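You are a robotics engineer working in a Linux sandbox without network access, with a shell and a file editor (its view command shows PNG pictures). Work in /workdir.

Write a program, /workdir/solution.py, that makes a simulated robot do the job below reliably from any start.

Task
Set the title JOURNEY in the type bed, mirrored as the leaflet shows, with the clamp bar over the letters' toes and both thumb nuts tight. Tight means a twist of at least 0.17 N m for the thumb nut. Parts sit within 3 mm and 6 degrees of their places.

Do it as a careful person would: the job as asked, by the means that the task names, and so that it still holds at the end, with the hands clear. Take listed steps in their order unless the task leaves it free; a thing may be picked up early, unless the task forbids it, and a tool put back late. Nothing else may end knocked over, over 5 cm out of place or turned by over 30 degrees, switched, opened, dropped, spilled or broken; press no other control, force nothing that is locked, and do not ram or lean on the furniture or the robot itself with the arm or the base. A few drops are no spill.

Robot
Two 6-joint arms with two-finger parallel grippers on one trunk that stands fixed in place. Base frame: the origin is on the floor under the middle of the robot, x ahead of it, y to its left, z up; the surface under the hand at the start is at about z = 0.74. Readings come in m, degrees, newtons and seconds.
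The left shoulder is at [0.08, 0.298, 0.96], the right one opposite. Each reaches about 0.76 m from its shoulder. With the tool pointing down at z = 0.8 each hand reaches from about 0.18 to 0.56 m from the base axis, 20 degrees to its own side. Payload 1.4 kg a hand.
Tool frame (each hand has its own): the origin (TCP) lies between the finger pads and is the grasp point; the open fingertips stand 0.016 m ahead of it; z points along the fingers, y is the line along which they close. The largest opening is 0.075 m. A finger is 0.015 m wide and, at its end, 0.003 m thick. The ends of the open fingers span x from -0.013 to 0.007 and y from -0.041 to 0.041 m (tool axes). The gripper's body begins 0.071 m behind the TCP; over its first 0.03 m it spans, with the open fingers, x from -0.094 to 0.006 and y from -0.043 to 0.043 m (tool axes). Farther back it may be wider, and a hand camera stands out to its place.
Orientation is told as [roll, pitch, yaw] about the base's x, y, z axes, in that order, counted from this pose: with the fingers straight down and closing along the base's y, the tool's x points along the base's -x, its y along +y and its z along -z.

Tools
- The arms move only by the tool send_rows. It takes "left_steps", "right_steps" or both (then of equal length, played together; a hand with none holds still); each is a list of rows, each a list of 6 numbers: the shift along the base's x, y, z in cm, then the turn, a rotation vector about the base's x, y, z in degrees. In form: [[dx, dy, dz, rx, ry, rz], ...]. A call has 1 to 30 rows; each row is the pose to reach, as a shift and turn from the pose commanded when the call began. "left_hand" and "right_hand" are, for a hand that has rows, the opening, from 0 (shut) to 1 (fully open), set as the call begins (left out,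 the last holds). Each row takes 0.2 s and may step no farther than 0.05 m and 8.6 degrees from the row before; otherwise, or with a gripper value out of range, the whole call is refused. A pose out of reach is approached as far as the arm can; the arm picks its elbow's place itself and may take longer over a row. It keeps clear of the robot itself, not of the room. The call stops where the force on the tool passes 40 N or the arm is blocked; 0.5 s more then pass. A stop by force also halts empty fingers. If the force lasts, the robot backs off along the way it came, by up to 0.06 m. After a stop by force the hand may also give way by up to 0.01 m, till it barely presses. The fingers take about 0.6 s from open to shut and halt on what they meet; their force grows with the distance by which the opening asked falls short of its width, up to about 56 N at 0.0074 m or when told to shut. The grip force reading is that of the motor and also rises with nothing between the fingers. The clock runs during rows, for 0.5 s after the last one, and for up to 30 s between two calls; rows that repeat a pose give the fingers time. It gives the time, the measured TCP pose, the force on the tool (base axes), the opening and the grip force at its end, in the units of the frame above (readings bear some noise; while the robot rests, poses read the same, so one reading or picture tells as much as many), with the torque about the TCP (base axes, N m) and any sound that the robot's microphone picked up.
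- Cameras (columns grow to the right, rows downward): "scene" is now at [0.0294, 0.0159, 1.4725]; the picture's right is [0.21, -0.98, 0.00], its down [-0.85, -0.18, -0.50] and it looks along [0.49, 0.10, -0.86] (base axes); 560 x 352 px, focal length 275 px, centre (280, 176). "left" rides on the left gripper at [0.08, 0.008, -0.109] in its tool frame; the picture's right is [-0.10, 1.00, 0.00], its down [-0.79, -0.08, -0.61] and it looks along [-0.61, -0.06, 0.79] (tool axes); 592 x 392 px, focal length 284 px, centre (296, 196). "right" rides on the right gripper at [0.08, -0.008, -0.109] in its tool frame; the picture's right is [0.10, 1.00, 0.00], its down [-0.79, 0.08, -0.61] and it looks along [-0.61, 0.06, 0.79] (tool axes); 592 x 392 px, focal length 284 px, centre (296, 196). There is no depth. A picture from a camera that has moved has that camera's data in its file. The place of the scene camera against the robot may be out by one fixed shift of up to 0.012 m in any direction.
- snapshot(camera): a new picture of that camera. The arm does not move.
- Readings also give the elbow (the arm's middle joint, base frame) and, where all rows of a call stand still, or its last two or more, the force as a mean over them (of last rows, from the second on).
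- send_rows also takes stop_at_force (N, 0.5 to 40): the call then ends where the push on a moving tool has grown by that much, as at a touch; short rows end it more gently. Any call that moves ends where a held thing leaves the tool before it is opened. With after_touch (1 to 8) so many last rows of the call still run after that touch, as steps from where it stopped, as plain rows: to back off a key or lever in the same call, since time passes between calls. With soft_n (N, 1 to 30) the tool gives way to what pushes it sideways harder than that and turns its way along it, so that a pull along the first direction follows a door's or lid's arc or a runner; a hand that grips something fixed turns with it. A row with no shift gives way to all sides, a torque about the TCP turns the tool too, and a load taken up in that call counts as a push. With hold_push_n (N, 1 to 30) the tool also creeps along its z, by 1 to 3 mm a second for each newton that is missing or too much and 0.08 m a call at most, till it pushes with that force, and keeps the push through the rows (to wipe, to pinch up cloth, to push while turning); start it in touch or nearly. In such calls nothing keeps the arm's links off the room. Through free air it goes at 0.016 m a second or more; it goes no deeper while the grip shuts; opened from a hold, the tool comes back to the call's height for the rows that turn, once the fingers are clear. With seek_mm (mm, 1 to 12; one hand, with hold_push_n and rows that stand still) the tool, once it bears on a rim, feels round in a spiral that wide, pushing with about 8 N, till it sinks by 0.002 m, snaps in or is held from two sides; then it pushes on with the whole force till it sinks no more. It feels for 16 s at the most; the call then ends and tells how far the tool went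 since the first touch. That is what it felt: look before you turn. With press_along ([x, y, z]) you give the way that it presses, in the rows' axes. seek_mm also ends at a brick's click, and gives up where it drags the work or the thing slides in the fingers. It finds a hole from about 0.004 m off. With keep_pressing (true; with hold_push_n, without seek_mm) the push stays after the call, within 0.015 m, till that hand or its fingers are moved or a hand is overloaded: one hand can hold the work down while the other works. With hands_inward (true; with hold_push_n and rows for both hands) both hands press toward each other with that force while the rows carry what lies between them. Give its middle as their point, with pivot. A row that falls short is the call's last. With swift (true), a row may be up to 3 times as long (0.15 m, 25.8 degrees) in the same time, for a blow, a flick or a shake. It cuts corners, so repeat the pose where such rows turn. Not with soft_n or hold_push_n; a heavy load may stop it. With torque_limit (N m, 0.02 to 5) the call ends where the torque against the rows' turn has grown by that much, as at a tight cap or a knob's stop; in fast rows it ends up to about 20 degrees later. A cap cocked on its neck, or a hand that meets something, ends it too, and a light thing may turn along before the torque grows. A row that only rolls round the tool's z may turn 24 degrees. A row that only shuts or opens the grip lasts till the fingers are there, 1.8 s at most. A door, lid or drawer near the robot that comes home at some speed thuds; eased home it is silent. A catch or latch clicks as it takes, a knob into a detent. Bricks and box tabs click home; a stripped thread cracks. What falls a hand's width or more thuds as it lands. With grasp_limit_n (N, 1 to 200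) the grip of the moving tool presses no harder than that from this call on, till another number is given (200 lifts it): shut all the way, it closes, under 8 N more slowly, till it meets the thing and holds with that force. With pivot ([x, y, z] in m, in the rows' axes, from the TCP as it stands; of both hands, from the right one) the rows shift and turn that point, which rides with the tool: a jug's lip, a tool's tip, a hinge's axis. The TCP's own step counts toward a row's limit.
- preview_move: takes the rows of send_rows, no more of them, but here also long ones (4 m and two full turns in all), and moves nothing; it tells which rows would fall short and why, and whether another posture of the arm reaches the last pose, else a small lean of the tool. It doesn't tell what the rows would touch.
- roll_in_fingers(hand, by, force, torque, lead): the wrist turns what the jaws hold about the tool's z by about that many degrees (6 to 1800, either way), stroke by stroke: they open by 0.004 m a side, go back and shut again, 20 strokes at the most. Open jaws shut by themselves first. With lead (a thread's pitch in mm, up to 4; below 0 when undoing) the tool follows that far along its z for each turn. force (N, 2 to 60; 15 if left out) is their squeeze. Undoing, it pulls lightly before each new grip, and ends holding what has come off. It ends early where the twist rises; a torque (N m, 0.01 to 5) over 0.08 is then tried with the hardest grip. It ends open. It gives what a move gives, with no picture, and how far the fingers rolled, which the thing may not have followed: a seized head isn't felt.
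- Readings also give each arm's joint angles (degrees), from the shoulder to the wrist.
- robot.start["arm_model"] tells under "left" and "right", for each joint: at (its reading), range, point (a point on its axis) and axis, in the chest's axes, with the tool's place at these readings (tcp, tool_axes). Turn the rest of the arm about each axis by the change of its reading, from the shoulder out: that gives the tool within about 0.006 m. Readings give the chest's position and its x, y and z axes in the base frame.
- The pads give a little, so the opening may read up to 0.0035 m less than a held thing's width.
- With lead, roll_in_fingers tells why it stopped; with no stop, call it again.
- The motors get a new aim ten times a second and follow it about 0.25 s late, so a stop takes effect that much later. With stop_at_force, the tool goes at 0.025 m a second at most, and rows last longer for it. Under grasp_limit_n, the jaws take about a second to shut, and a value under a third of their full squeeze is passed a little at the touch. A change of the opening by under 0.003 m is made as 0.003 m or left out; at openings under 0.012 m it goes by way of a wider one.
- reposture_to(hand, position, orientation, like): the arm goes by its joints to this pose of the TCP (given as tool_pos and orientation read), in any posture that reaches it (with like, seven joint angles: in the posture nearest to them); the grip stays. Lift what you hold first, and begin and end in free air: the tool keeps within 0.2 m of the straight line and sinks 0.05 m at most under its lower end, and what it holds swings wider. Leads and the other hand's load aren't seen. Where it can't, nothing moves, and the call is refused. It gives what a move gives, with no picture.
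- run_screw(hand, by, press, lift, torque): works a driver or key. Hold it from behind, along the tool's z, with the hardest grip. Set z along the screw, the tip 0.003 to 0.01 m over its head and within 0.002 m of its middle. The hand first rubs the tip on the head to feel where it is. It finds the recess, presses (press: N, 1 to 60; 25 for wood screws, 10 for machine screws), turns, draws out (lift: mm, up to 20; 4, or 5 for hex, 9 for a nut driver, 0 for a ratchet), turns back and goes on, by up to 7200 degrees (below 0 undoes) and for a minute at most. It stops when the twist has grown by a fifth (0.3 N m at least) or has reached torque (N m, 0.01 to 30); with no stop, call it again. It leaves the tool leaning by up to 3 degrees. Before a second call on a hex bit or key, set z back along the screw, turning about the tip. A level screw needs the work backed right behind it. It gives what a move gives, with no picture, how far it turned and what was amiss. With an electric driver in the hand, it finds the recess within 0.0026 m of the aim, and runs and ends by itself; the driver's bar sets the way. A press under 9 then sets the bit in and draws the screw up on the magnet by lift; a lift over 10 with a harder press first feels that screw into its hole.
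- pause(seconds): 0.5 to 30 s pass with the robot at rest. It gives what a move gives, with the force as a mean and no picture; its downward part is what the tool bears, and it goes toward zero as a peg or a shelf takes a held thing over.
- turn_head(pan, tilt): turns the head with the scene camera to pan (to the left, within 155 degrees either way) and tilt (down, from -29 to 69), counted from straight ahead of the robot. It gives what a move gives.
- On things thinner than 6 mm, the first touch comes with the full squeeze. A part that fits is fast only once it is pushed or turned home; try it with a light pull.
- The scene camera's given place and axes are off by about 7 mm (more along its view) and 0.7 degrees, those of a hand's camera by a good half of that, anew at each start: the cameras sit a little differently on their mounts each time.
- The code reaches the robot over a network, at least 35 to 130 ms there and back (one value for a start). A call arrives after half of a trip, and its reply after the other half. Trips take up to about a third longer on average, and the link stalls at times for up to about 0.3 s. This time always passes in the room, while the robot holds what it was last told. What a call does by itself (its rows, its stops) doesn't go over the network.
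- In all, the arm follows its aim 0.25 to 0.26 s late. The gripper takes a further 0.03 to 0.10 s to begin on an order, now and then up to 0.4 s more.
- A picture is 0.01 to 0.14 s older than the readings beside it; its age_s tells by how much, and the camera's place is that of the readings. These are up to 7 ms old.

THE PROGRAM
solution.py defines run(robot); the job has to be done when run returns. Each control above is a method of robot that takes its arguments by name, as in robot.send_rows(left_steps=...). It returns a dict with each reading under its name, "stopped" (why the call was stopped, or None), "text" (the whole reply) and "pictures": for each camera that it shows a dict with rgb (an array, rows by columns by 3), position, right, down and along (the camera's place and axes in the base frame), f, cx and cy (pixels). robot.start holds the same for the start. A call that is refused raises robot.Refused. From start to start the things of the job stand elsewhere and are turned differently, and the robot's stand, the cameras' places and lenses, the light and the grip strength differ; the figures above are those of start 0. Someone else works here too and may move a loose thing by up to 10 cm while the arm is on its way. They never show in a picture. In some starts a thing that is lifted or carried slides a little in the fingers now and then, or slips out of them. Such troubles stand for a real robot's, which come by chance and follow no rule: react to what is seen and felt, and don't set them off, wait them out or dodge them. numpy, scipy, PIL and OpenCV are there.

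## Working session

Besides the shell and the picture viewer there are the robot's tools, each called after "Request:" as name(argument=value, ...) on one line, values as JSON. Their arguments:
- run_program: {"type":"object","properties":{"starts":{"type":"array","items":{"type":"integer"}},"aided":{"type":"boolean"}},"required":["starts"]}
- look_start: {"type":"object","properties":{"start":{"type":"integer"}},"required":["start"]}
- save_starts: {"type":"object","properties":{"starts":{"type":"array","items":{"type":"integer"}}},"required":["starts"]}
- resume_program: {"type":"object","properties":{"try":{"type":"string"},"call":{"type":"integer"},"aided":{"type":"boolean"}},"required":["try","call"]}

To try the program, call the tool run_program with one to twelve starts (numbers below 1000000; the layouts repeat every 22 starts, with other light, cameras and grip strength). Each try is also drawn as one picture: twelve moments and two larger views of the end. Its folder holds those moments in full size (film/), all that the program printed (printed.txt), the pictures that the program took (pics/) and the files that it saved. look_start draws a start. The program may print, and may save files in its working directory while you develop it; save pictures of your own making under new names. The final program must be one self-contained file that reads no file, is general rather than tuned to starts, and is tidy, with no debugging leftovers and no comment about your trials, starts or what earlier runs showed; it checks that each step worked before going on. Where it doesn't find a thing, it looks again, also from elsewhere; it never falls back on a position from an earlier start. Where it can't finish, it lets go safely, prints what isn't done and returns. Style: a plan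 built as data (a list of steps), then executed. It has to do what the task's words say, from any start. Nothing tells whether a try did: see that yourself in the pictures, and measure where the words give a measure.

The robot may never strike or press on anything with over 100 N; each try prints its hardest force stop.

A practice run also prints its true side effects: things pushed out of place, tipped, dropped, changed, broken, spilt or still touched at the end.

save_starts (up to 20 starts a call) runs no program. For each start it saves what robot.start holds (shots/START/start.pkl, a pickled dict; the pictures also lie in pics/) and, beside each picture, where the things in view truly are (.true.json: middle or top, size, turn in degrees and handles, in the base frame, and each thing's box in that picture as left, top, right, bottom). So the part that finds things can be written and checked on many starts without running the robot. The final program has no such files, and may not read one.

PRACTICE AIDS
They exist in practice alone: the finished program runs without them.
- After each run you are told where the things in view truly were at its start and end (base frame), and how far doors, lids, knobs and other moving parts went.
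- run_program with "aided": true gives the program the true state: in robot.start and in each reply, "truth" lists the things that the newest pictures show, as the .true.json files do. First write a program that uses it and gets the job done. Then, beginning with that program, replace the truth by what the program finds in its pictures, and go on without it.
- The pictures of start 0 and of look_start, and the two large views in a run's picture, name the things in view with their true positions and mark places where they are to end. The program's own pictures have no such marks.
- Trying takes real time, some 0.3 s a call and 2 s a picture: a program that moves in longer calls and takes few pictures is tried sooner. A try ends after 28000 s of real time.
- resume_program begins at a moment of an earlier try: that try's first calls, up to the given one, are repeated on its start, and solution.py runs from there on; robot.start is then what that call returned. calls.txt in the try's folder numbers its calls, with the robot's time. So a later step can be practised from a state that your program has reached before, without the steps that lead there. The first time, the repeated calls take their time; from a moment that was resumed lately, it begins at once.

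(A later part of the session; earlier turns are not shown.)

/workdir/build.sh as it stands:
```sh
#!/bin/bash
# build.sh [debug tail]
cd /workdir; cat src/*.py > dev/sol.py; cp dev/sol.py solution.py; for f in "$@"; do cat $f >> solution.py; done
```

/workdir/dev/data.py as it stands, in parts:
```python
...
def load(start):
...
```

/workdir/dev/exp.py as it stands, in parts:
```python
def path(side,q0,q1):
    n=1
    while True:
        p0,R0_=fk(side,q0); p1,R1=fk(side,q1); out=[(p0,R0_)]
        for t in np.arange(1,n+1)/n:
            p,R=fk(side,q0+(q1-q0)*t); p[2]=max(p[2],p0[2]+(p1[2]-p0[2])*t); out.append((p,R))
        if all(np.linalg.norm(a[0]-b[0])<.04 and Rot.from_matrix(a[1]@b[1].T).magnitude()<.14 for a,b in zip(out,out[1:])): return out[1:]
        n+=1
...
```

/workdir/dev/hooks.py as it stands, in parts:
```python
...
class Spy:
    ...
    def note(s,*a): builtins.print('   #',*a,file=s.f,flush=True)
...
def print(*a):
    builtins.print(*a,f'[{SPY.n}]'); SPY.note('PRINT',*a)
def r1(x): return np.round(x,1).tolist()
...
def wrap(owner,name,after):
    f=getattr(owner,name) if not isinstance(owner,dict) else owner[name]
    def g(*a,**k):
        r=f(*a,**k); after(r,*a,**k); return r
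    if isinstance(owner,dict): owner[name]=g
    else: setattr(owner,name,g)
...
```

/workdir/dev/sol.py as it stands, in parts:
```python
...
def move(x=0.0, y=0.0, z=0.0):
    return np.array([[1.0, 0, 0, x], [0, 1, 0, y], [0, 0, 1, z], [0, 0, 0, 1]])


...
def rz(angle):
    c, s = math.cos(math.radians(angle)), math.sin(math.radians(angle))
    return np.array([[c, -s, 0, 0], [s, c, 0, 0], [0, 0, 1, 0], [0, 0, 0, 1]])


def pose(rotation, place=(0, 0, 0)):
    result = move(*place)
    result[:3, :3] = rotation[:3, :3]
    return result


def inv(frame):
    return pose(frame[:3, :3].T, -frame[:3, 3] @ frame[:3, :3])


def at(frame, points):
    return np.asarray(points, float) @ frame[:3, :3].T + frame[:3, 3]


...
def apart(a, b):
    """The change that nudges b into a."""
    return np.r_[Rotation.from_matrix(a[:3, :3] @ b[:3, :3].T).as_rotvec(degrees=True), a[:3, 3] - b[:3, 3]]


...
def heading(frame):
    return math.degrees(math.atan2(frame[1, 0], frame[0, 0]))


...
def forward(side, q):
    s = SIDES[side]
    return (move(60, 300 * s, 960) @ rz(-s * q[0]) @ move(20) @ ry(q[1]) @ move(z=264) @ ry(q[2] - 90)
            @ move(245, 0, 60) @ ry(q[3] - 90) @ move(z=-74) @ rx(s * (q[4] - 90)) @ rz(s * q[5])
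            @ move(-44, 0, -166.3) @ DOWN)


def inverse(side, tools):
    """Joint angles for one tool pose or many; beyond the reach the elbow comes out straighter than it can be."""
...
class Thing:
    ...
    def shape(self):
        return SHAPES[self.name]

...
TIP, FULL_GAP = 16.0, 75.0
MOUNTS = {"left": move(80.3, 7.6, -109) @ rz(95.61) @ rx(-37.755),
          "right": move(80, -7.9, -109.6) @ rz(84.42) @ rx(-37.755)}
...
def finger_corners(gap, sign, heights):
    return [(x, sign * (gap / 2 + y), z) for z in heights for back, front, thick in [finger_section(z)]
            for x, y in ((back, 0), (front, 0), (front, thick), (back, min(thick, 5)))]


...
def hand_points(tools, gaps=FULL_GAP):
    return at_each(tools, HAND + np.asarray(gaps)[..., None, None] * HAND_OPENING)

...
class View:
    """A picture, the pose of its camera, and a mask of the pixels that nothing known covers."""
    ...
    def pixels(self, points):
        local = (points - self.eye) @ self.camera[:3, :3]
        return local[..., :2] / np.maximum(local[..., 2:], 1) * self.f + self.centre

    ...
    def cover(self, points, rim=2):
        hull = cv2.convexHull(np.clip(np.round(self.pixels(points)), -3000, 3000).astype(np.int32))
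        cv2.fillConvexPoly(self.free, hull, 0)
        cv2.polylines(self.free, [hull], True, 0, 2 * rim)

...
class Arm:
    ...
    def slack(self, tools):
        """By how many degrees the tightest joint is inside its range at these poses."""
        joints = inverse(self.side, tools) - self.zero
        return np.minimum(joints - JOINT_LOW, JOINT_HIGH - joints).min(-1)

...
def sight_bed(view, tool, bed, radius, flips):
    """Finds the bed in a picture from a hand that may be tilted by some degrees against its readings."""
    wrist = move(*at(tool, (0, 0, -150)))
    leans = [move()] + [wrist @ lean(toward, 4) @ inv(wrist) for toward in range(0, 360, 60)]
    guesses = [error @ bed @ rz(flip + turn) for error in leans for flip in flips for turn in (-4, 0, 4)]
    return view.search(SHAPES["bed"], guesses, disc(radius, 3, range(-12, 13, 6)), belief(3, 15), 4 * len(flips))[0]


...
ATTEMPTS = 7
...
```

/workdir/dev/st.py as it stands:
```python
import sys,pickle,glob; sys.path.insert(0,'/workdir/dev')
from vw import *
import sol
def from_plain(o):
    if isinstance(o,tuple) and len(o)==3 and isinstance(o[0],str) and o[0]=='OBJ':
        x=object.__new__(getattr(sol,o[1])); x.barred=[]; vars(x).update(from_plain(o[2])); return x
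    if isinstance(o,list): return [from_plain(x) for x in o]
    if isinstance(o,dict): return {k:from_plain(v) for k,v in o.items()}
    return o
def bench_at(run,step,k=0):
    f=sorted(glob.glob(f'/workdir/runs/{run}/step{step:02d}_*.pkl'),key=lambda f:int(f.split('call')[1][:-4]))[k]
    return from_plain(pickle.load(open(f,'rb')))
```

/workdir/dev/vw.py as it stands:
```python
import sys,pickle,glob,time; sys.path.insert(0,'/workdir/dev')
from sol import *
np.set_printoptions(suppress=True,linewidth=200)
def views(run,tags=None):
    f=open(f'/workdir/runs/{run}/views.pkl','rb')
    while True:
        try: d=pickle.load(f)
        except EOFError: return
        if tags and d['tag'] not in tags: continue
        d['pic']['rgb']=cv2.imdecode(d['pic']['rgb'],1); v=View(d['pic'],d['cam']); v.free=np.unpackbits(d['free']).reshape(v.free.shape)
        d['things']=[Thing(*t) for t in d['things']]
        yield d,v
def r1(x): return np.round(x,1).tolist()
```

View /workdir/runs/029_start78/film.png

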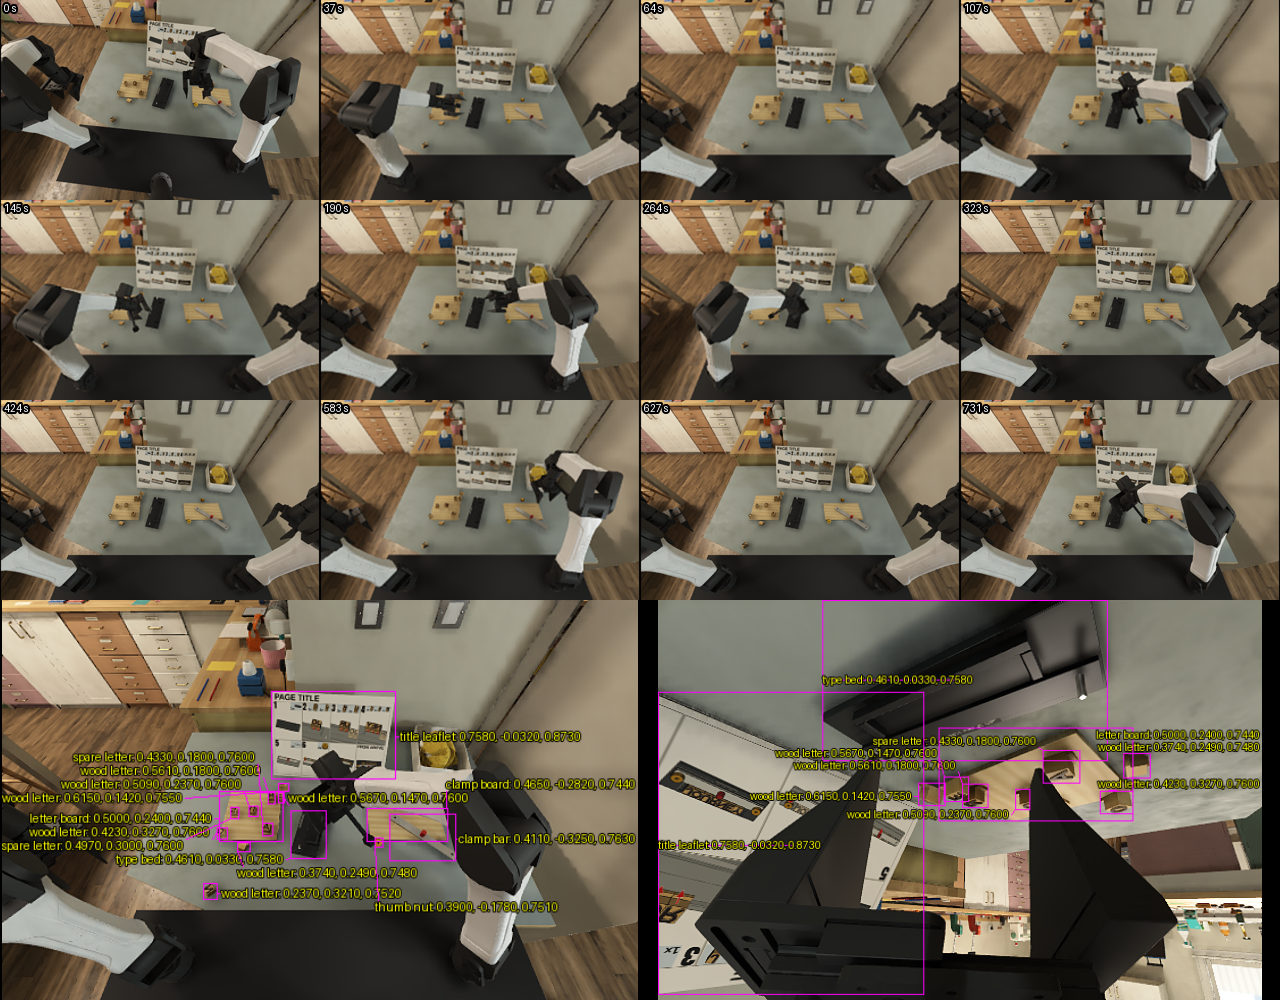

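```bash
cd /workdir && python3 - <<'E'
import sys; sys.path.insert(0,'/workdir/dev')
from st import *
b=bench_at('029_start78',0,2)
a=b.arms['right']
print(a.reply['right_joint angles'], r1(inverse('right',a.read)), r1(a.zero), r1(b.arms['left'].zero))
for t in a.barred: print(r1(t[:3,3]), r1(inverse('right',t)-a.zero), a.slack(t))
print(r1(b.bed.pose[:3,3]),heading(b.bed.pose), r1(apart(a.mount,MOUNTS['right'])), a.mount_score, r1(apart(b.arms['left'].mount,MOUNTS['left'])), b.arms['left'].mount_score)
import pickle
s=pickle.load(open('/workdir/shots/0/start.pkl','rb')); print([j['range'] for j in s['arm_model']['right']['joints']] if 'joints' in s['arm_model']['right'] else s['arm_model']['right'])
E
sed -n 37,39p runs/029_start78/trace.txt | cut -c1-400; grep -n "^84 " runs/029_start78/trace.txt | cut -c1-500
```

```text
[28.1, 59.5, 0.0, 37.7, 63.9, 72.5, 86.9] [28.1, 59.5, 37.7, 64.0, 72.5, 86.9] [-3.4, 0.9, 0.1, 9.8, -1.9, -2.9] [2.4, -0.5, 0.7, 1.7, 0.7, -2.3]
[465.0, -8.1, 894.6] [27.9, 59.7, 38.3, 73.1, 72.0, 87.1] 10.34005518569159
[442.2, 20.3, 740.0] 165.55201972035175 [0.3, -0.1, -0.2, -3.9, 2.4, 5.4] 0.9565982537841047 [-0.1, 0.1, -0.2, 1.3, 3.7, -5.8] 0.9677848733327263
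{'at': [46.0, 20.85, 0.0, 84.46, 74.5, 89.64, 45.94], 'range': [[-148.0, 173.0], [-88.0, 118.0], [0.0, 0.0], [2.0, 175.0], [-88.0, 88.0], [2.0, 178.0], [-118.0, 118.0]], 'point': [[0.06, -0.3, -0.0409], [0.0739, -0.2856, 0.0], [0.0739, -0.2856, 0.0], [0.1391, -0.218, 0.2467], [0.3143, -0.0366, 0.2399], [0.3419, -0.0081, 0.1661], [0.3144, -0.0362, 0.1306]], 'axis': [[0.0, 0.0, 1.0], [-0.7193, 0.6947, 0.0], [0.0, 0.0, 0.0], [-0.7193, 0.6947, 0.0], [-0.7193, 0.6947, 0.0], [-0.6947, -0.7193, -0.0034], [-0.0021, 0.0068, -1.0]], 'slides': [False, False, False, False, False, False, False], 'tcp': [0.2701, -0.0354, -0.0003], 'tool_axes': [[-1.0, -0.001, 0.0021], [-0.001, 1.0, 0.0068], [-0.0021, 0.0068, -1.0]]}
36 send_rows 15r[4.05, 1.15, 1.04, 29.06, 41.76, -85.16] right_hand=1.0 [0.4524, 0.0419, 0.8722] [-3.0, -2.3, 0.7] 0.0752 
37 send_rows 8r[3.35, -1.06, 2.78, 5.43, 19.72, -36.02] right_hand=1.0 [0.5081, 0.043, 0.9039] [-7.1, -3.1, -1.7] 0.0752 
38 snapshot camera=right 
87:84 send_rows 8r[3.3, -1.04, 2.72, 5.6, 19.49, -36.13] right_hand=1.0 [0.511, 0.0458, 0.9115] [-6.2, -2.6, -2.4] 0.0752 
```

```bash
cd /workdir && python3 - <<'E'
import cv2,numpy as np
d='runs/029_start78/pics/'
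ims=[cv2.imread(d+f) for f in ['037_right.png','041_right.png','046_right.png','052_right.png','054_right.png','058_right.png']]
cv2.imwrite('/tmp/sheet.png',cv2.resize(np.vstack([np.hstack(ims[:3]),np.hstack(ims[3:])]),None,fx=.7,fy=.7,interpolation=cv2.INTER_AREA))
E
cat runs/029_start78/pics/052_right.json | head -c 600
```

```text
{"position": [0.4471, 0.0578, 1.0265], "right": [0.7575, 0.5668, 0.3237], "down": [0.4578, -0.8149, 0.3554], "along": [0.4654, -0.121, -0.8768], "f": 284.5, "cx": 296.0, "cy": 196.0, "age_s": 0.026}
```

View /tmp/sheet.png

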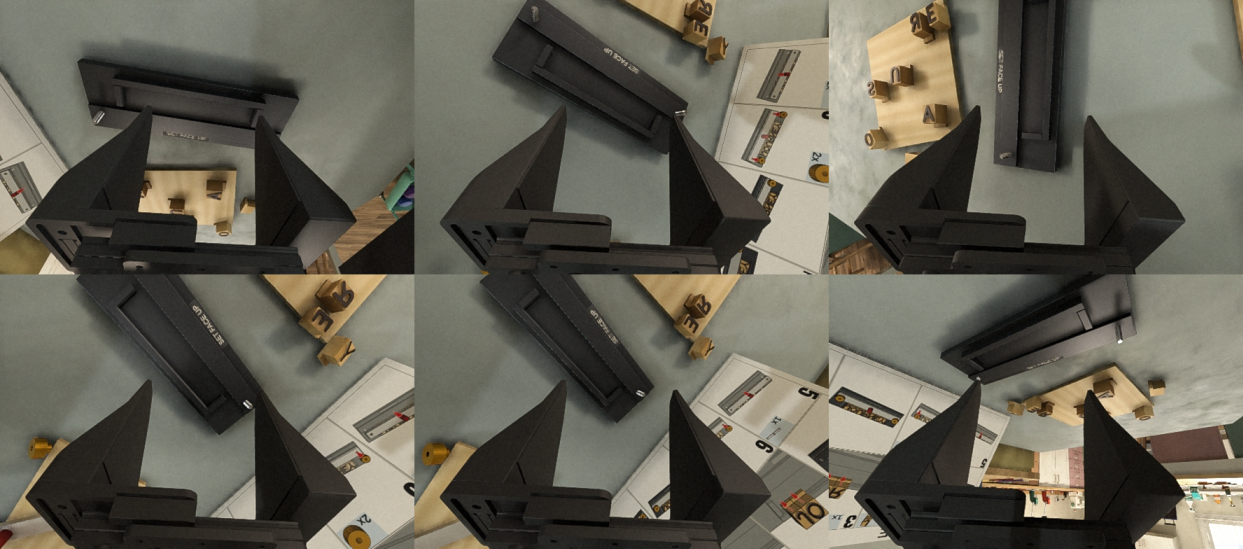

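```bash
cd /workdir && cat >> dev/hooks.py <<'E'
wrap(globals(),'reconcile',lambda r,arms,s,rough: SPY.note('calib',round(View.last.score,2),'q',r1(s[-1].joints),'aim',r1(inverse(s[-1].arm.side,s[-1].arm.aim)),'misfit',r1(r[1]),'zero',r1(s[-1].arm.zero),'torque',s[-1].arm.reply[s[-1].arm.side+'_torque']))
E
cat > /tmp/opt.py <<'E'
STEPS=[0]; ATTEMPTS=1
E
./build.sh dev/hooks.py /tmp/opt.py
```

```text
(no output)
```

Request:
run_program(starts=[78], aided=true)

```text
start 78: the program ran to its end; ended at 113 s after 47 calls; force stops 0; side effects: none; picture: runs/030_start78/film.png
truly, at the start (base frame, m): type bed middle [0.461, 0.033, 0.758], turned 168.0 degrees; wood letter middle [0.374, 0.249, 0.748], turned -173.0 degrees; wood letter middle [0.423, 0.327, 0.76], turned 119.0 degrees; wood letter middle [0.509, 0.237, 0.76], turned 83.0 degrees; wood letter middle [0.561, 0.18, 0.76], turned -88.0 degrees; wood letter middle [0.237, 0.321, 0.752], turned -139.0 degrees; wood letter middle [0.567, 0.147, 0.76], turned 95.0 degrees; wood letter middle [0.615, 0.142, 0.755], turned 3.0 degrees; clamp bar middle [0.411, -0.325, 0.763], turned 49.0 degrees; thumb nut middle [0.39, -0.178, 0.751], turned 112.0 degrees; clamp board middle [0.465, -0.282, 0.744], turned -90.0 degrees; spare letter middle [0.497, 0.3, 0.76], turned -87.0 degrees; spare letter middle [0.433, 0.18, 0.76], turned -96.0 degrees; letter board middle [0.5, 0.24, 0.744], turned -90.0 degrees
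truly, at the end (base frame, m): type bed middle [0.461, 0.033, 0.758], turned 168.0 degrees; wood letter middle [0.374, 0.249, 0.748], turned -173.0 degrees; wood letter middle [0.423, 0.327, 0.76], turned 119.0 degrees; wood letter middle [0.509, 0.237, 0.76], turned 83.0 degrees; wood letter middle [0.561, 0.18, 0.76], turned -88.0 degrees; wood letter middle [0.237, 0.321, 0.752], turned -139.0 degrees; wood letter middle [0.567, 0.147, 0.76], turned 95.0 degrees; wood letter middle [0.615, 0.142, 0.755], turned 3.0 degrees; clamp bar middle [0.411, -0.325, 0.763], turned 49.0 degrees; thumb nut middle [0.39, -0.178, 0.751], turned 112.0 degrees; spare letter middle [0.433, 0.18, 0.76], turned -96.0 degrees; clamp board middle [0.465, -0.282, 0.744], turned -90.0 degrees; letter board middle [0.5, 0.24, 0.744], turned -90.0 degrees; spare letter middle [0.497, 0.3, 0.76], turned -87.0 degrees; title leaflet middle [0.758, -0.032, 0.873], turned -95.0 degrees
Trying to find the type bed: the sightings of the type bed don't agree. [43]
Not done: find the type bed [47]
end; wall 88 cpu 7
```

```bash
cd /workdir; grep "# calib" runs/030_start78/trace.txt | sed -E 's/misfit \[.*, ([0-9.]+)\] zero/mis \1 zero/' | cut -c1-260; grep "# calib" runs/030_start78/trace.txt | tail -1
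```

```text
   # calib 0.8 q [27.2, 55.0, 52.9, 72.0, 89.8, 107.1] aim [27.3, 55.1, 53.2, 71.7, 90.0, 107.3] misfit [0.6] zero [0.4, -0.1, -0.0, 1.6, 1.4, -1.8] torque [0.0, 0.04, 0.01]
   # calib 0.83 q [54.5, 18.2, 141.1, -15.4, 117.9, -107.9] aim [54.6, 17.7, 141.4, -15.7, 117.9, -108.2] mis 1.4 zero [0.5, -0.1, 0.1, 1.8, 1.0, -1.7] torque [0.01, 0.02, 0.01]
   # calib 0.85 q [10.9, 20.5, 127.6, 0.3, 57.9, 96.0] aim [10.8, 20.7, 127.6, 0.2, 57.8, 96.4] mis 2.3 zero [0.5, -0.2, 0.2, 1.8, 0.7, -1.5] torque [0.02, 0.0, 0.0]
   # calib 0.85 q [50.3, 46.0, 77.3, 55.0, 109.2, -87.5] aim [50.5, 46.3, 77.2, 55.1, 109.3, -87.4] mis 2.4 zero [0.4, -0.2, 0.3, 1.7, 0.6, -1.7] torque [-0.05, 0.02, -0.01]
   # calib 0.75 q [38.8, 25.5, 110.1, 13.2, 91.9, -19.9] aim [38.7, 25.1, 110.3, 12.9, 91.8, -19.8] mis 1.8 zero [0.3, -0.2, 0.3, 1.7, 0.7, -1.9] torque [0.0, 0.01, 0.03]
   # calib 0.79 q [28.4, 26.9, 95.4, 41.1, 88.0, 110.5] aim [28.4, 26.9, 95.6, 40.8, 87.9, 110.8] mis 2.2 zero [0.3, -0.3, 0.3, 1.8, 0.7, -1.9] torque [0.02, -0.04, -0.03]
   # calib 0.59 q [44.3, 45.6, 68.5, 50.8, 91.0, -35.8] aim [44.2, 45.9, 68.4, 50.8, 91.0, -35.9] mis 0.6 zero [-0.9, 0.4, 1.7, 4.1, 1.5, -1.1] torque [0.0, 0.01, -0.01]
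   # calib 0.79 q [22.0, 23.6, 121.6, -4.8, 59.7, 105.8] aim [21.8, 23.3, 121.6, -4.9, 59.4, 106.1] mis 4.5 zero [-2.4, 1.0, -0.1, 9.0, -0.6, -2.3] torque [-0.01, -0.02, -0.01]
   # calib 0.78 q [63.0, 19.2, 130.4, -12.1, 120.0, -101.3] aim [63.1, 19.1, 130.3, -12.3, 120.3, -101.2] mis 3.7 zero [-3.4, 0.9, 0.1, 9.8, -1.9, -2.9] torque [-0.03, 0.08, 0.0]
   # calib 0.76 q [28.0, 60.2, 39.8, 65.4, 72.1, 86.9] aim [27.9, 59.6, 38.6, 73.0, 72.0, 87.1] mis 12.9 zero [-3.2, 2.1, -1.2, 10.1, -1.7, -3.3] torque [0.16, -0.34, 0.0]
   # calib 0.79 q [26.1, 40.8, 84.4, 31.7, 67.8, 86.2] aim [25.9, 40.4, 85.7, 31.1, 67.4, 86.0] mis 18.7 zero [-3.4, 1.4, -0.7, 10.1, -2.0, -3.2] torque [0.01, 0.02, -0.01]
   # calib 0.76 q [44.0, 18.2, 109.8, 11.4, 92.2, 4.1] aim [44.3, 18.1, 109.5, 11.5, 92.4, 4.0] mis 2.6 zero [-3.5, 1.5, -0.4, 9.7, -2.4, -3.0] torque [0.01, 0.05, 0.01]
   # calib 0.76 q [44.0, 18.2, 109.8, 11.4, 92.2, 4.1] aim [44.3, 18.1, 109.5, 11.5, 92.4, 4.0] misfit [2.2, 1.1, 3.2, 2.4, 1.7, 2.0, 8.6, 2.0, 2.6, 15.9, 18.7, 2.6] zero [-3.5, 1.5, -0.4, 9.7, -2.4, -3.0] torque [0.01, 0.05, 0.01]
```

```bash
cd /workdir && cat > /tmp/t4.py <<'E'
import sys,json,glob; sys.path.insert(0,'/workdir/dev')
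from st import *
run=sys.argv[1]; b=bench_at(run,99); bed=move(*map(float,sys.argv[2:4]),740)@rz(float(sys.argv[4]))
qs=[json.loads(l.split(' q ')[1].split(' aim')[0]) for l in open(f'runs/{run}/trace.txt') if '# calib' in l]
fs=[f for f in sorted(glob.glob(f'runs/{run}/pics/*.json')) if '/000_' not in f and 'scene' not in f][:len(qs)]
for f,q in zip(fs,qs):
    side='left' if 'left' in f else 'right'; a=b.arms[side]
    pic=json.load(open(f)); pic['rgb']=cv2.imread(f[:-4]+'png')[...,::-1]
    tool=forward(side,np.array(q)+a.zero); v=View(pic,tool@a.mount)
    for sign, heights in itertools.product((-1, 1), ((TIP, -12), (-12, -57))): v.cover(at(tool, finger_corners(75, sign, heights)))
    v.cover(at(tool, list(itertools.product((-90, 7), (-62, 62), (-58, -72)))))
    fit=sight_bed(v,tool,b.bed.pose,40,(0,))
    true=bed@inv(fit.pose)@tool
    print(side,round(fit.score,2),q,'true-read',r1(inverse(side,true)-q),r1(apart(true,forward(side,np.array(q)))))
E
OMP_NUM_THREADS=1 python3 /tmp/t4.py 030_start78 461 33 168
```

```text
left 0.8 [27.2, 55.0, 52.9, 72.0, 89.8, 107.1] true-read [0.3, 2.3, -4.6, 4.0, 1.6, -1.8] [2.2, 0.8, -2.1, -1.1, 2.5, -0.2]
left 0.83 [54.5, 18.2, 141.1, -15.4, 117.9, -107.9] true-read [-0.7, 0.5, -1.7, 3.2, 0.5, -3.4] [4.2, 0.4, -1.4, 4.9, 2.1, -0.4]
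left 0.85 [10.9, 20.5, 127.6, 0.3, 57.9, 96.0] true-read [0.4, 0.2, -2.8, 5.1, 1.3, -2.3] [2.3, 0.9, -1.5, 0.2, -0.5, 0.2]
left 0.85 [50.3, 46.0, 77.3, 55.0, 109.2, -87.5] true-read [0.4, 3.1, -4.4, 4.4, 2.7, -1.5] [4.6, 0.3, -1.8, 3.6, 0.8, -0.9]
left 0.75 [38.8, 25.5, 110.1, 13.2, 91.9, -19.9] true-read [-0.2, 0.9, -1.9, 3.2, 0.8, -2.9] [3.1, 0.5, -2.0, 1.7, 5.8, -0.5]
left 0.8 [28.4, 26.9, 95.4, 41.1, 88.0, 110.5] true-read [0.8, 1.5, -2.7, 3.3, 2.0, -1.8] [3.1, 0.6, -2.0, -2.2, -0.1, -2.5]
right 0.74 [44.3, 45.6, 68.5, 50.8, 91.0, -35.8] true-read [-4.4, 6.6, -9.7, 13.2, -2.9, -6.1] [-5.4, 8.7, 2.1, 6.7, -37.1, -11.8]
right 0.79 [22.0, 23.6, 121.6, -4.8, 59.7, 105.8] true-read [-3.7, 7.4, -9.7, 14.8, -4.2, -5.6] [-2.4, 9.2, 2.6, 9.1, -17.1, -26.8]
right 0.78 [63.0, 19.2, 130.4, -12.1, 120.0, -101.3] true-read [-7.3, 3.2, -1.5, 5.9, -6.8, -8.4] [-9.4, 6.3, 2.8, 25.6, -29.5, -35.8]
right 0.76 [28.0, 60.2, 39.8, 65.4, 72.1, 86.9] true-read [-2.4, 9.3, -12.9, 16.3, -1.4, -4.6] [-4.4, 10.3, 2.2, -18.9, -30.9, -27.0]
right 0.79 [26.1, 40.8, 84.4, 31.7, 67.8, 86.2] true-read [-3.4, 7.3, -13.9, 14.1, -3.3, -5.2] [-0.8, 5.5, 2.2, 16.5, -17.2, 0.1]
right 0.76 [44.0, 18.2, 109.8, 11.4, 92.2, 4.1] true-read [-5.4, 5.5, -5.4, 10.4, -5.3, -6.4] [-6.4, 8.3, 2.9, 7.9, -34.8, -28.3]
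```

```bash
cd /workdir && ls runs/030_start78/film && cat > /tmp/t5.py <<'E'
import sys,json,glob; sys.path.insert(0,'/workdir/dev')
from st import *
run='030_start78'; b=bench_at(run,99); a=b.arms['right']
pic=json.load(open(glob.glob(f'runs/{run}/pics/00[1-9]_scene.json')[0])); f=sorted(glob.glob(f'runs/{run}/film/*.png'))[-1]
im=cv2.imread(f); print(im.shape,pic); pic['rgb']=im
v=View(pic,pose(np.array([pic['right'],pic['down'],pic['along']]).T,1000*np.array(pic['position'])))
k=im.shape[1]/560; s=3
im=cv2.resize(im,None,fx=s/k,fy=s/k,interpolation=cv2.INTER_CUBIC)
for tool,c in ((a.read,(0,0,255)),(a.tool,(0,255,0))):
    for u in v.pixels(hand_points(tool)): cv2.circle(im,tuple(((u+.5)*s).astype(int).tolist()),1,c,-1)
cv2.imwrite('/tmp/sheet.png',im[250:800,600:1400]); print(a.reply['right_joint angles'],r1(apart(a.tool,a.read)))
E
python3 /tmp/t5.py
```

```text
00_0s.png
01_9s.png
02_16s.png
03_31s.png
04_44s.png
05_51s.png
06_64s.png
07_71s.png
08_86s.png
09_99s.png
10_107s.png
11_113s.png
(400, 640, 3) {'position': [0.039, 0.0001, 1.4807], 'right': [0.0011, -1.0, 0.0], 'down': [-0.8082, -0.0009, -0.5889], 'along': [0.5889, 0.0007, -0.8082], 'f': 219.7, 'cx': 280.0, 'cy': 176.0, 'age_s': 0.023}
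[43.9, 18.2, 0.0, 109.9, 11.5, 92.1, 4.1] [-7.1, 8.2, 0.3, -12.8, -41.5, -25.8]
```

View /tmp/sheet.png

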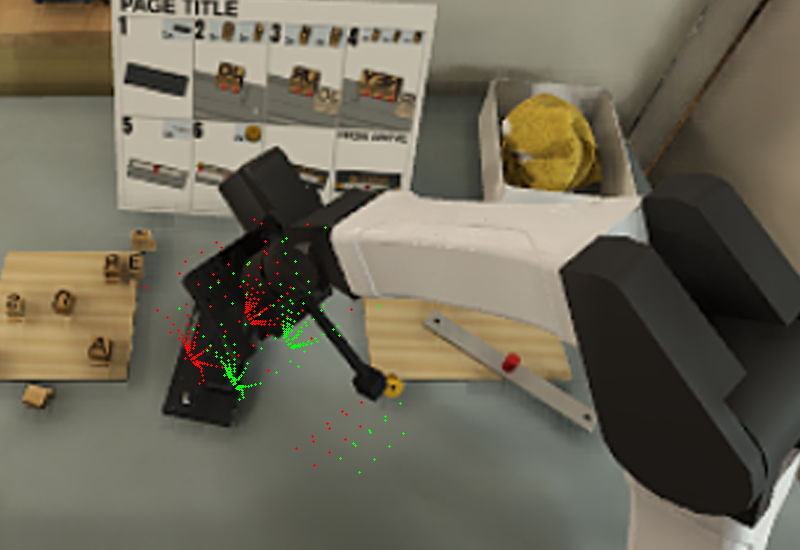

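```bash
cd /workdir && cat src/d_arm.py src/e_calibration.py
```

```text
# ---------------------------------------------------------------- an arm

GRIP_FORCE = 25
OPENING = 11.0          # how much wider than a thing the fingers open
STANDOFF = 45.0         # from this far back the hand's camera has a thing in full view
GAZE = np.array([-math.sin(math.radians(20)), 0, math.cos(math.radians(20))])   # a ray well clear of the fingers


def squeeze(room, ample):
    """What it costs to have only so much room: nothing where it is ample, inf where there is none."""
    return np.where(room > 0, 3.5 * np.maximum(0, 1 - room / ample) ** 2, np.inf)


class Arm:
    """Takes and gives true poses; read and aim are what the motors read and were last told."""

    def __init__(self, robot, side):
        self.robot, self.side = robot, side
        self.zero = np.zeros(6)
        self.mount, self.mount_score = MOUNTS[side], 0.6
        self.load = None
        self.barred = []        # poses that the arm was kept from
        self.take(robot.start)
        self.aim = self.read

    def take(self, reply):
        turn = Rotation.from_euler("xyz", reply[f"{self.side}_orientation"], degrees=True).as_matrix()
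        self.read = pose(turn, 1000 * np.array(reply[f"{self.side}_tool_pos"])) @ DOWN
        self.gap = 1000 * reply[f"{self.side}_finger_gap"]
        self.reply = reply

    def true(self, read):
        return forward(self.side, inverse(self.side, read) + self.zero)

    def told(self, tool):
        return forward(self.side, inverse(self.side, tool) - self.zero)

    @property
    def tool(self):
        return self.true(self.read)

    @property
    def lag(self):
        return apart(self.aim, self.read)[3:]

    def slack(self, tools):
        """By how many degrees the tightest joint is inside its range at these poses."""
        joints = inverse(self.side, tools) - self.zero
        return np.minimum(joints - JOINT_LOW, JOINT_HIGH - joints).min(-1)

    def ahead_of_body(self, tools):
        """How far the hand at these poses is ahead of the robot's base, over which the hand's camera can pass."""
        near = move(240, 100 * SIDES[self.side], 780) @ DOWN
        points = hand_points(tools) + (self.told(near) - near)[:3, 3]
        over = np.maximum(points[..., 2] - 820, 0) * np.where(HAND[:, 0] > 50, 2, 0.5)
        return (points[..., 0] + over).min(-1) - 180

    def strain(self, tools):
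        """What it costs to work at these poses: little near the vertical with room to spare, inf out of reach."""
        slack = np.minimum(self.slack(tools), self.slack(move(z=45) @ tools))
        costs = squeeze(slack, 20) + np.where(tools[..., 2, 2] < -0.55, 3 * (1 + tools[..., 2, 2]), np.inf)
        for tool in self.barred:
            costs += 5 * (np.abs(tools - tool)[..., :3, :] < (0.3, 0.3, 0.2, 30)).all((-2, -1))
        return costs

    def outward(self, place):
        return math.degrees(math.atan2(place[1] - 300 * SIDES[self.side], place[0] - 60))

    def rows(self, aims):
        return {f"{self.side}_steps": [[*change[3:] / 10, *change[:3]]
                                       for change in (apart(aim, self.aim) for aim in aims)]}

    def send(self, aims, gap=None, give=28, **options):
        """Plays the aims as rows; the hand may end as far as give from the last. False if a torque limit ends them."""
        if gap is not None:
            options[f"{self.side}_hand"], self.load = min(1.0, gap / FULL_GAP), None
        while aims:
            count = 30 if all(length(apart(aim, self.aim)[:3]) < 90 for aim in aims[:30]) else 15
            part, aims = aims[:count], aims[count:]
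            self.take(self.robot.send_rows(**self.rows(part), **options))
            self.aim, stop = part[-1], self.reply["stopped"]
            if stop or f"{self.side} hand out of reach" in self.reply["text"]:
                self.aim, stop = self.read, stop or "out of reach"
            elif length(self.lag) > give:
                stop = "it fell short"
            if stop and "torque grew" in stop:
                return False
            if stop:
                self.barred.append(self.true(part[-1]))
                raise Trouble(f"the {self.side} arm was held up ({stop})")
        return True

    def follow(self, tools, step=40, **options):
        aims = [self.aim]
        for tool in tools:
            aims += between(aims[-1], self.told(tool), step)
        return self.send(aims[1:] + aims[-1:], **options)

    def raised(self, tool, ahead=-np.inf, arch=0.0):
        """The same pose, moved up and ahead as far as the hand and its load need to travel."""
        heights = hand_points(tool)[:, 2]
        if self.load:
            heights = np.r_[heights, at(tool @ self.load.pose, self.load.shape.corners)[:, 2]]
        lifts = [move(z=max(0, TRAVEL_HEIGHT + extra - heights.min())) for extra in (arch, arch / 2, 0)]
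        tool = next((lift for lift in lifts if self.slack(lift @ tool) > 0), lifts[-1]) @ tool
        return move(max(0, ahead - self.ahead_of_body(tool))) @ tool

    def travel(self, goal, **options):
        """Goes by the joints in a low arch, starting and stopping gently, and keeps clear of the robot's body."""
        ends = [self.raised(tool) for tool in (self.true(self.aim), goal)]
        first, last = (inverse(self.side, tool) for tool in ends)
        fronts = [min(25, self.ahead_of_body(tool)) for tool in ends]
        trial = [forward(self.side, q) for q in np.linspace(first, last, 9)]
        steps = 8 * np.array([apart(a, b) for a, b in zip(trial, trial[1:])])
        count = 3 + int(max(length(steps[:, :3]).max() / 7, length(steps[:, 3:]).max() / (24 if self.load else 32),
                            np.abs(last - first)[:3].max() / 5))
        paces = np.minimum(np.arange(count + 1), np.arange(count + 1, 0, -1)).clip(0, 3)
        arch = min(25, length(ends[0][:3, 3] - ends[1][:3, 3]) / 6)
        self.follow([self.raised(forward(self.side, first + share * (last - first)), np.interp(share, (0, 1), fronts),
                                 arch * min(1, 6 * share, 6 - 6 * share))
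                     for share in paces.cumsum() / paces.sum()], **options)
        if length(apart(self.told(goal), self.aim)[3:]) > 1:
            self.follow([goal], 15)

    def shift(self, change, step=6, **options):
        aims = between(self.aim, nudge(self.aim, change), step)
        self.send(aims + aims[-1:], **options)

    def reach(self, goal, within=1.0):
        """Goes straight to a pose nearby, aiming past it by as much as the soft joints lag; tells if it got near."""
        for _ in range(5):
            miss = apart(self.told(goal), self.read)
            if length(miss[3:] * (1, 1, 0.7)) < within and length(miss[:3]) < within:
                break
            self.shift(miss * (1 if length(miss[3:]) > 5 else 0.7))
            if length(self.lag) > 11:
                self.ease()
                break
        return length(apart(self.told(goal), self.read)[3:]) < 8

    def touch_down(self):
        """Lowers the hand till it, or what it holds, rests on something."""
        free = self.lag[2]
        while self.lag[2] > free - 6 and self.tool[2, 3] > TABLE:
            self.shift(np.r_[0, 0, 0, 0, 0, -7], 4)
        self.ease(1)

    def dab(self, aim, lift):
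        """Lifts the hand and lowers it to this aim, always from one side, so that the joints' friction repeats."""
        above = move(z=lift) @ aim
        aside = move(*at(rz(self.outward(aim[:3, 3])), (0, 7, 0))) @ above
        lifted = move(z=above[2, 3] - self.aim[2, 3]) @ self.aim
        self.send([lifted, aside, above, above] + between(above, aim, 4) + [aim])

    def ease(self, press=0.0):
        """Aims the hand at where it is, or just below, so that it won't spring away when it lets go."""
        self.send(between(self.aim, move(z=-press) @ self.read, 15), give=np.inf)

    def drag(self, shift):
        """Slides what the fingers hold over the table, easing it up the more it sticks; gives how far it came."""
        start, way = self.read, unit(shift)
        for _ in range(14 + int(length(shift) / 10)):
            done = (self.read - start)[:3, 3] @ way
            ahead = way * min(done + 20, length(shift) + 3) + (0, 0, 2 + max(0, length(self.lag) - 40) / 15)
            change = 0.8 * apart(move(*ahead) @ start, self.read)
            aim = nudge(self.aim, change)
            if (done > length(shift) - 5 or length(apart(aim, self.read)[3:]) > 130
                    or self.slack(self.true(aim)) < 0 or self.ahead_of_body(self.true(aim)) < -5):
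                break
            self.shift(change, give=np.inf)
        self.ease(self.read[2, 3] - start[2, 3] + 1)
        return (self.read - start)[:3, 3]

    def rest(self):
        self.take(self.robot.pause(seconds=0.5))

    def shut(self, width, force=GRIP_FORCE):
        self.send([self.aim] * 3, gap=0, grasp_limit_n=force)
        if not width - 4.5 < self.gap < width + 3.5:
            raise Trouble(f"the {self.side} fingers shut to {self.gap:.0f} mm on something {width:.0f} mm wide")

    def loosen(self):
        self.send([self.aim] * 3, gap=self.gap + OPENING)

    def back_off(self):
        self.follow([self.tool @ move(z=-STANDOFF)], 15)

    def let_go(self):
        self.loosen()
        self.back_off()

    def twist(self, angle):
        """Turns the hand a little about its fingers' length; gives the torque against that turn, in N m."""
        self.send([self.aim @ rz(angle)] * 3)
        return -self.read[:3, 2] @ self.reply[f"{self.side}_torque"]

    def view(self):
        """A picture from the hand's camera, with the gripper masked out."""
        tool = self.tool
        view = View(self.robot.snapshot(camera=self.side)["pictures"][self.side], tool @ self.mount)
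        for sign, heights in itertools.product((-1, 1), ((TIP, -12), (-12, -57))):
            view.cover(at(tool, finger_corners(self.gap, sign, heights)))
        view.cover(at(tool, list(itertools.product((-90, 7), (-62, 62), (-58, -72)))))
        return view

    def place_camera(self, picture):
        """Learns from the fully open fingers in a picture where the camera sits on the hand."""
        view, fingers = View(picture, MOUNTS[self.side]), fingers_shape()
        guess, _ = view.scan(fingers, move(), disc(12, 1.5, np.arange(-16.5, 17, 1.5)), 60)
        fit = view.fit(fingers, guess, belief(0.25, 5), expected=move())
        if fit.score > self.mount_score:
            self.mount, self.mount_score = inv(fit.pose) @ MOUNTS[self.side], fit.score

    def viewpoints(self, target, distance):
        """Poses in reach from which the camera has the target at this distance, above the fingers."""
        back = move(*-self.mount[:3, 3] - distance * GAZE)
        tools = [move(*target) @ lean(self.outward(target), -away) @ rz(turn) @ DOWN @ ry(nod) @ back
                 for away in (0, 15, 30, -15) for nod in (0, 20) for turn in range(0, 360, 20)]
        tools = np.array(tools)
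        clear = (hand_points(tools)[..., 2].min(1) > TRAVEL_HEIGHT) & (self.ahead_of_body(tools) > 20)
        return tools[clear & (self.slack(tools) > 5)]

    def park(self):
        sign = SIDES[self.side]
        spot = move(220, 530 * sign, 950) @ rz(50 * sign) @ DOWN
        if length(apart(self.read, spot)[3:]) > 60:
            self.travel(self.true(spot))

# ---------------------------------------------------------------- learning the arms' errors from the type bed

ZERO_SPREAD = np.array([1.3, 0.8, 1.0, 1.8, 1.8, 2.2])
BED_SEEN = 0.52


def sight_bed(view, tool, bed, radius, flips):
    """Finds the bed in a picture from a hand that may be tilted by some degrees against its readings."""
    wrist = move(*at(tool, (0, 0, -150)))
    leans = [move()] + [wrist @ lean(toward, 4) @ inv(wrist) for toward in range(0, 360, 60)]
    guesses = [error @ bed @ rz(flip + turn) for error in leans for flip in flips for turn in (-4, 0, 4)]
    return view.search(SHAPES["bed"], guesses, disc(radius, 3, range(-12, 13, 6)), belief(3, 15), 4 * len(flips))[0]


class Sighting:
    """The bed's pose against a hand's camera, with the joints' readings at that moment."""

    def __init__(self, arm, view, fit):
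        self.arm, self.joints, self.seen = arm, inverse(arm.side, arm.read), inv(view.camera) @ fit.pose
        lever = np.eye(6)
        lever[3:, :3] = np.radians(np.cross(np.eye(3), fit.pose[:3, 3] - view.eye)).T
        spread = 12 * np.linalg.inv(fit.information) + lever @ np.linalg.inv(belief(0.25, 1.3)) @ lever.T
        self.weight = np.linalg.inv(np.linalg.cholesky(spread))

    def misfit(self, zero, bed):
        return self.weight @ apart(forward(self.arm.side, self.joints + zero) @ self.arm.mount @ self.seen, bed)


def reconcile(arms, sightings, rough):
    """Sets the joint zeros that make all sightings agree; gives the bed's pose and each sighting's misfit."""
    def bed_at(values):
        return move(*values[:2]) @ rough @ rz(values[2])

    def misfits(values):
        zeros = dict(zip(arms, values[3:].reshape(-1, 6)))
        return np.concatenate([sighting.misfit(zeros[sighting.arm], bed_at(values)) for sighting in sightings]
                              + [zero / ZERO_SPREAD for zero in zeros.values()] + [values[:3] / (12, 12, 0.8)])

    best = optimize.least_squares(misfits, np.zeros(3 + 6 * len(arms)), loss="soft_l1", f_scale=2, max_nfev=20)
    for arm, zero in zip(arms, best.x[3:].reshape(-1, 6)):
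        arm.zero = zero
    return bed_at(best.x), length(best.fun[:6 * len(sightings)].reshape(-1, 6))
```

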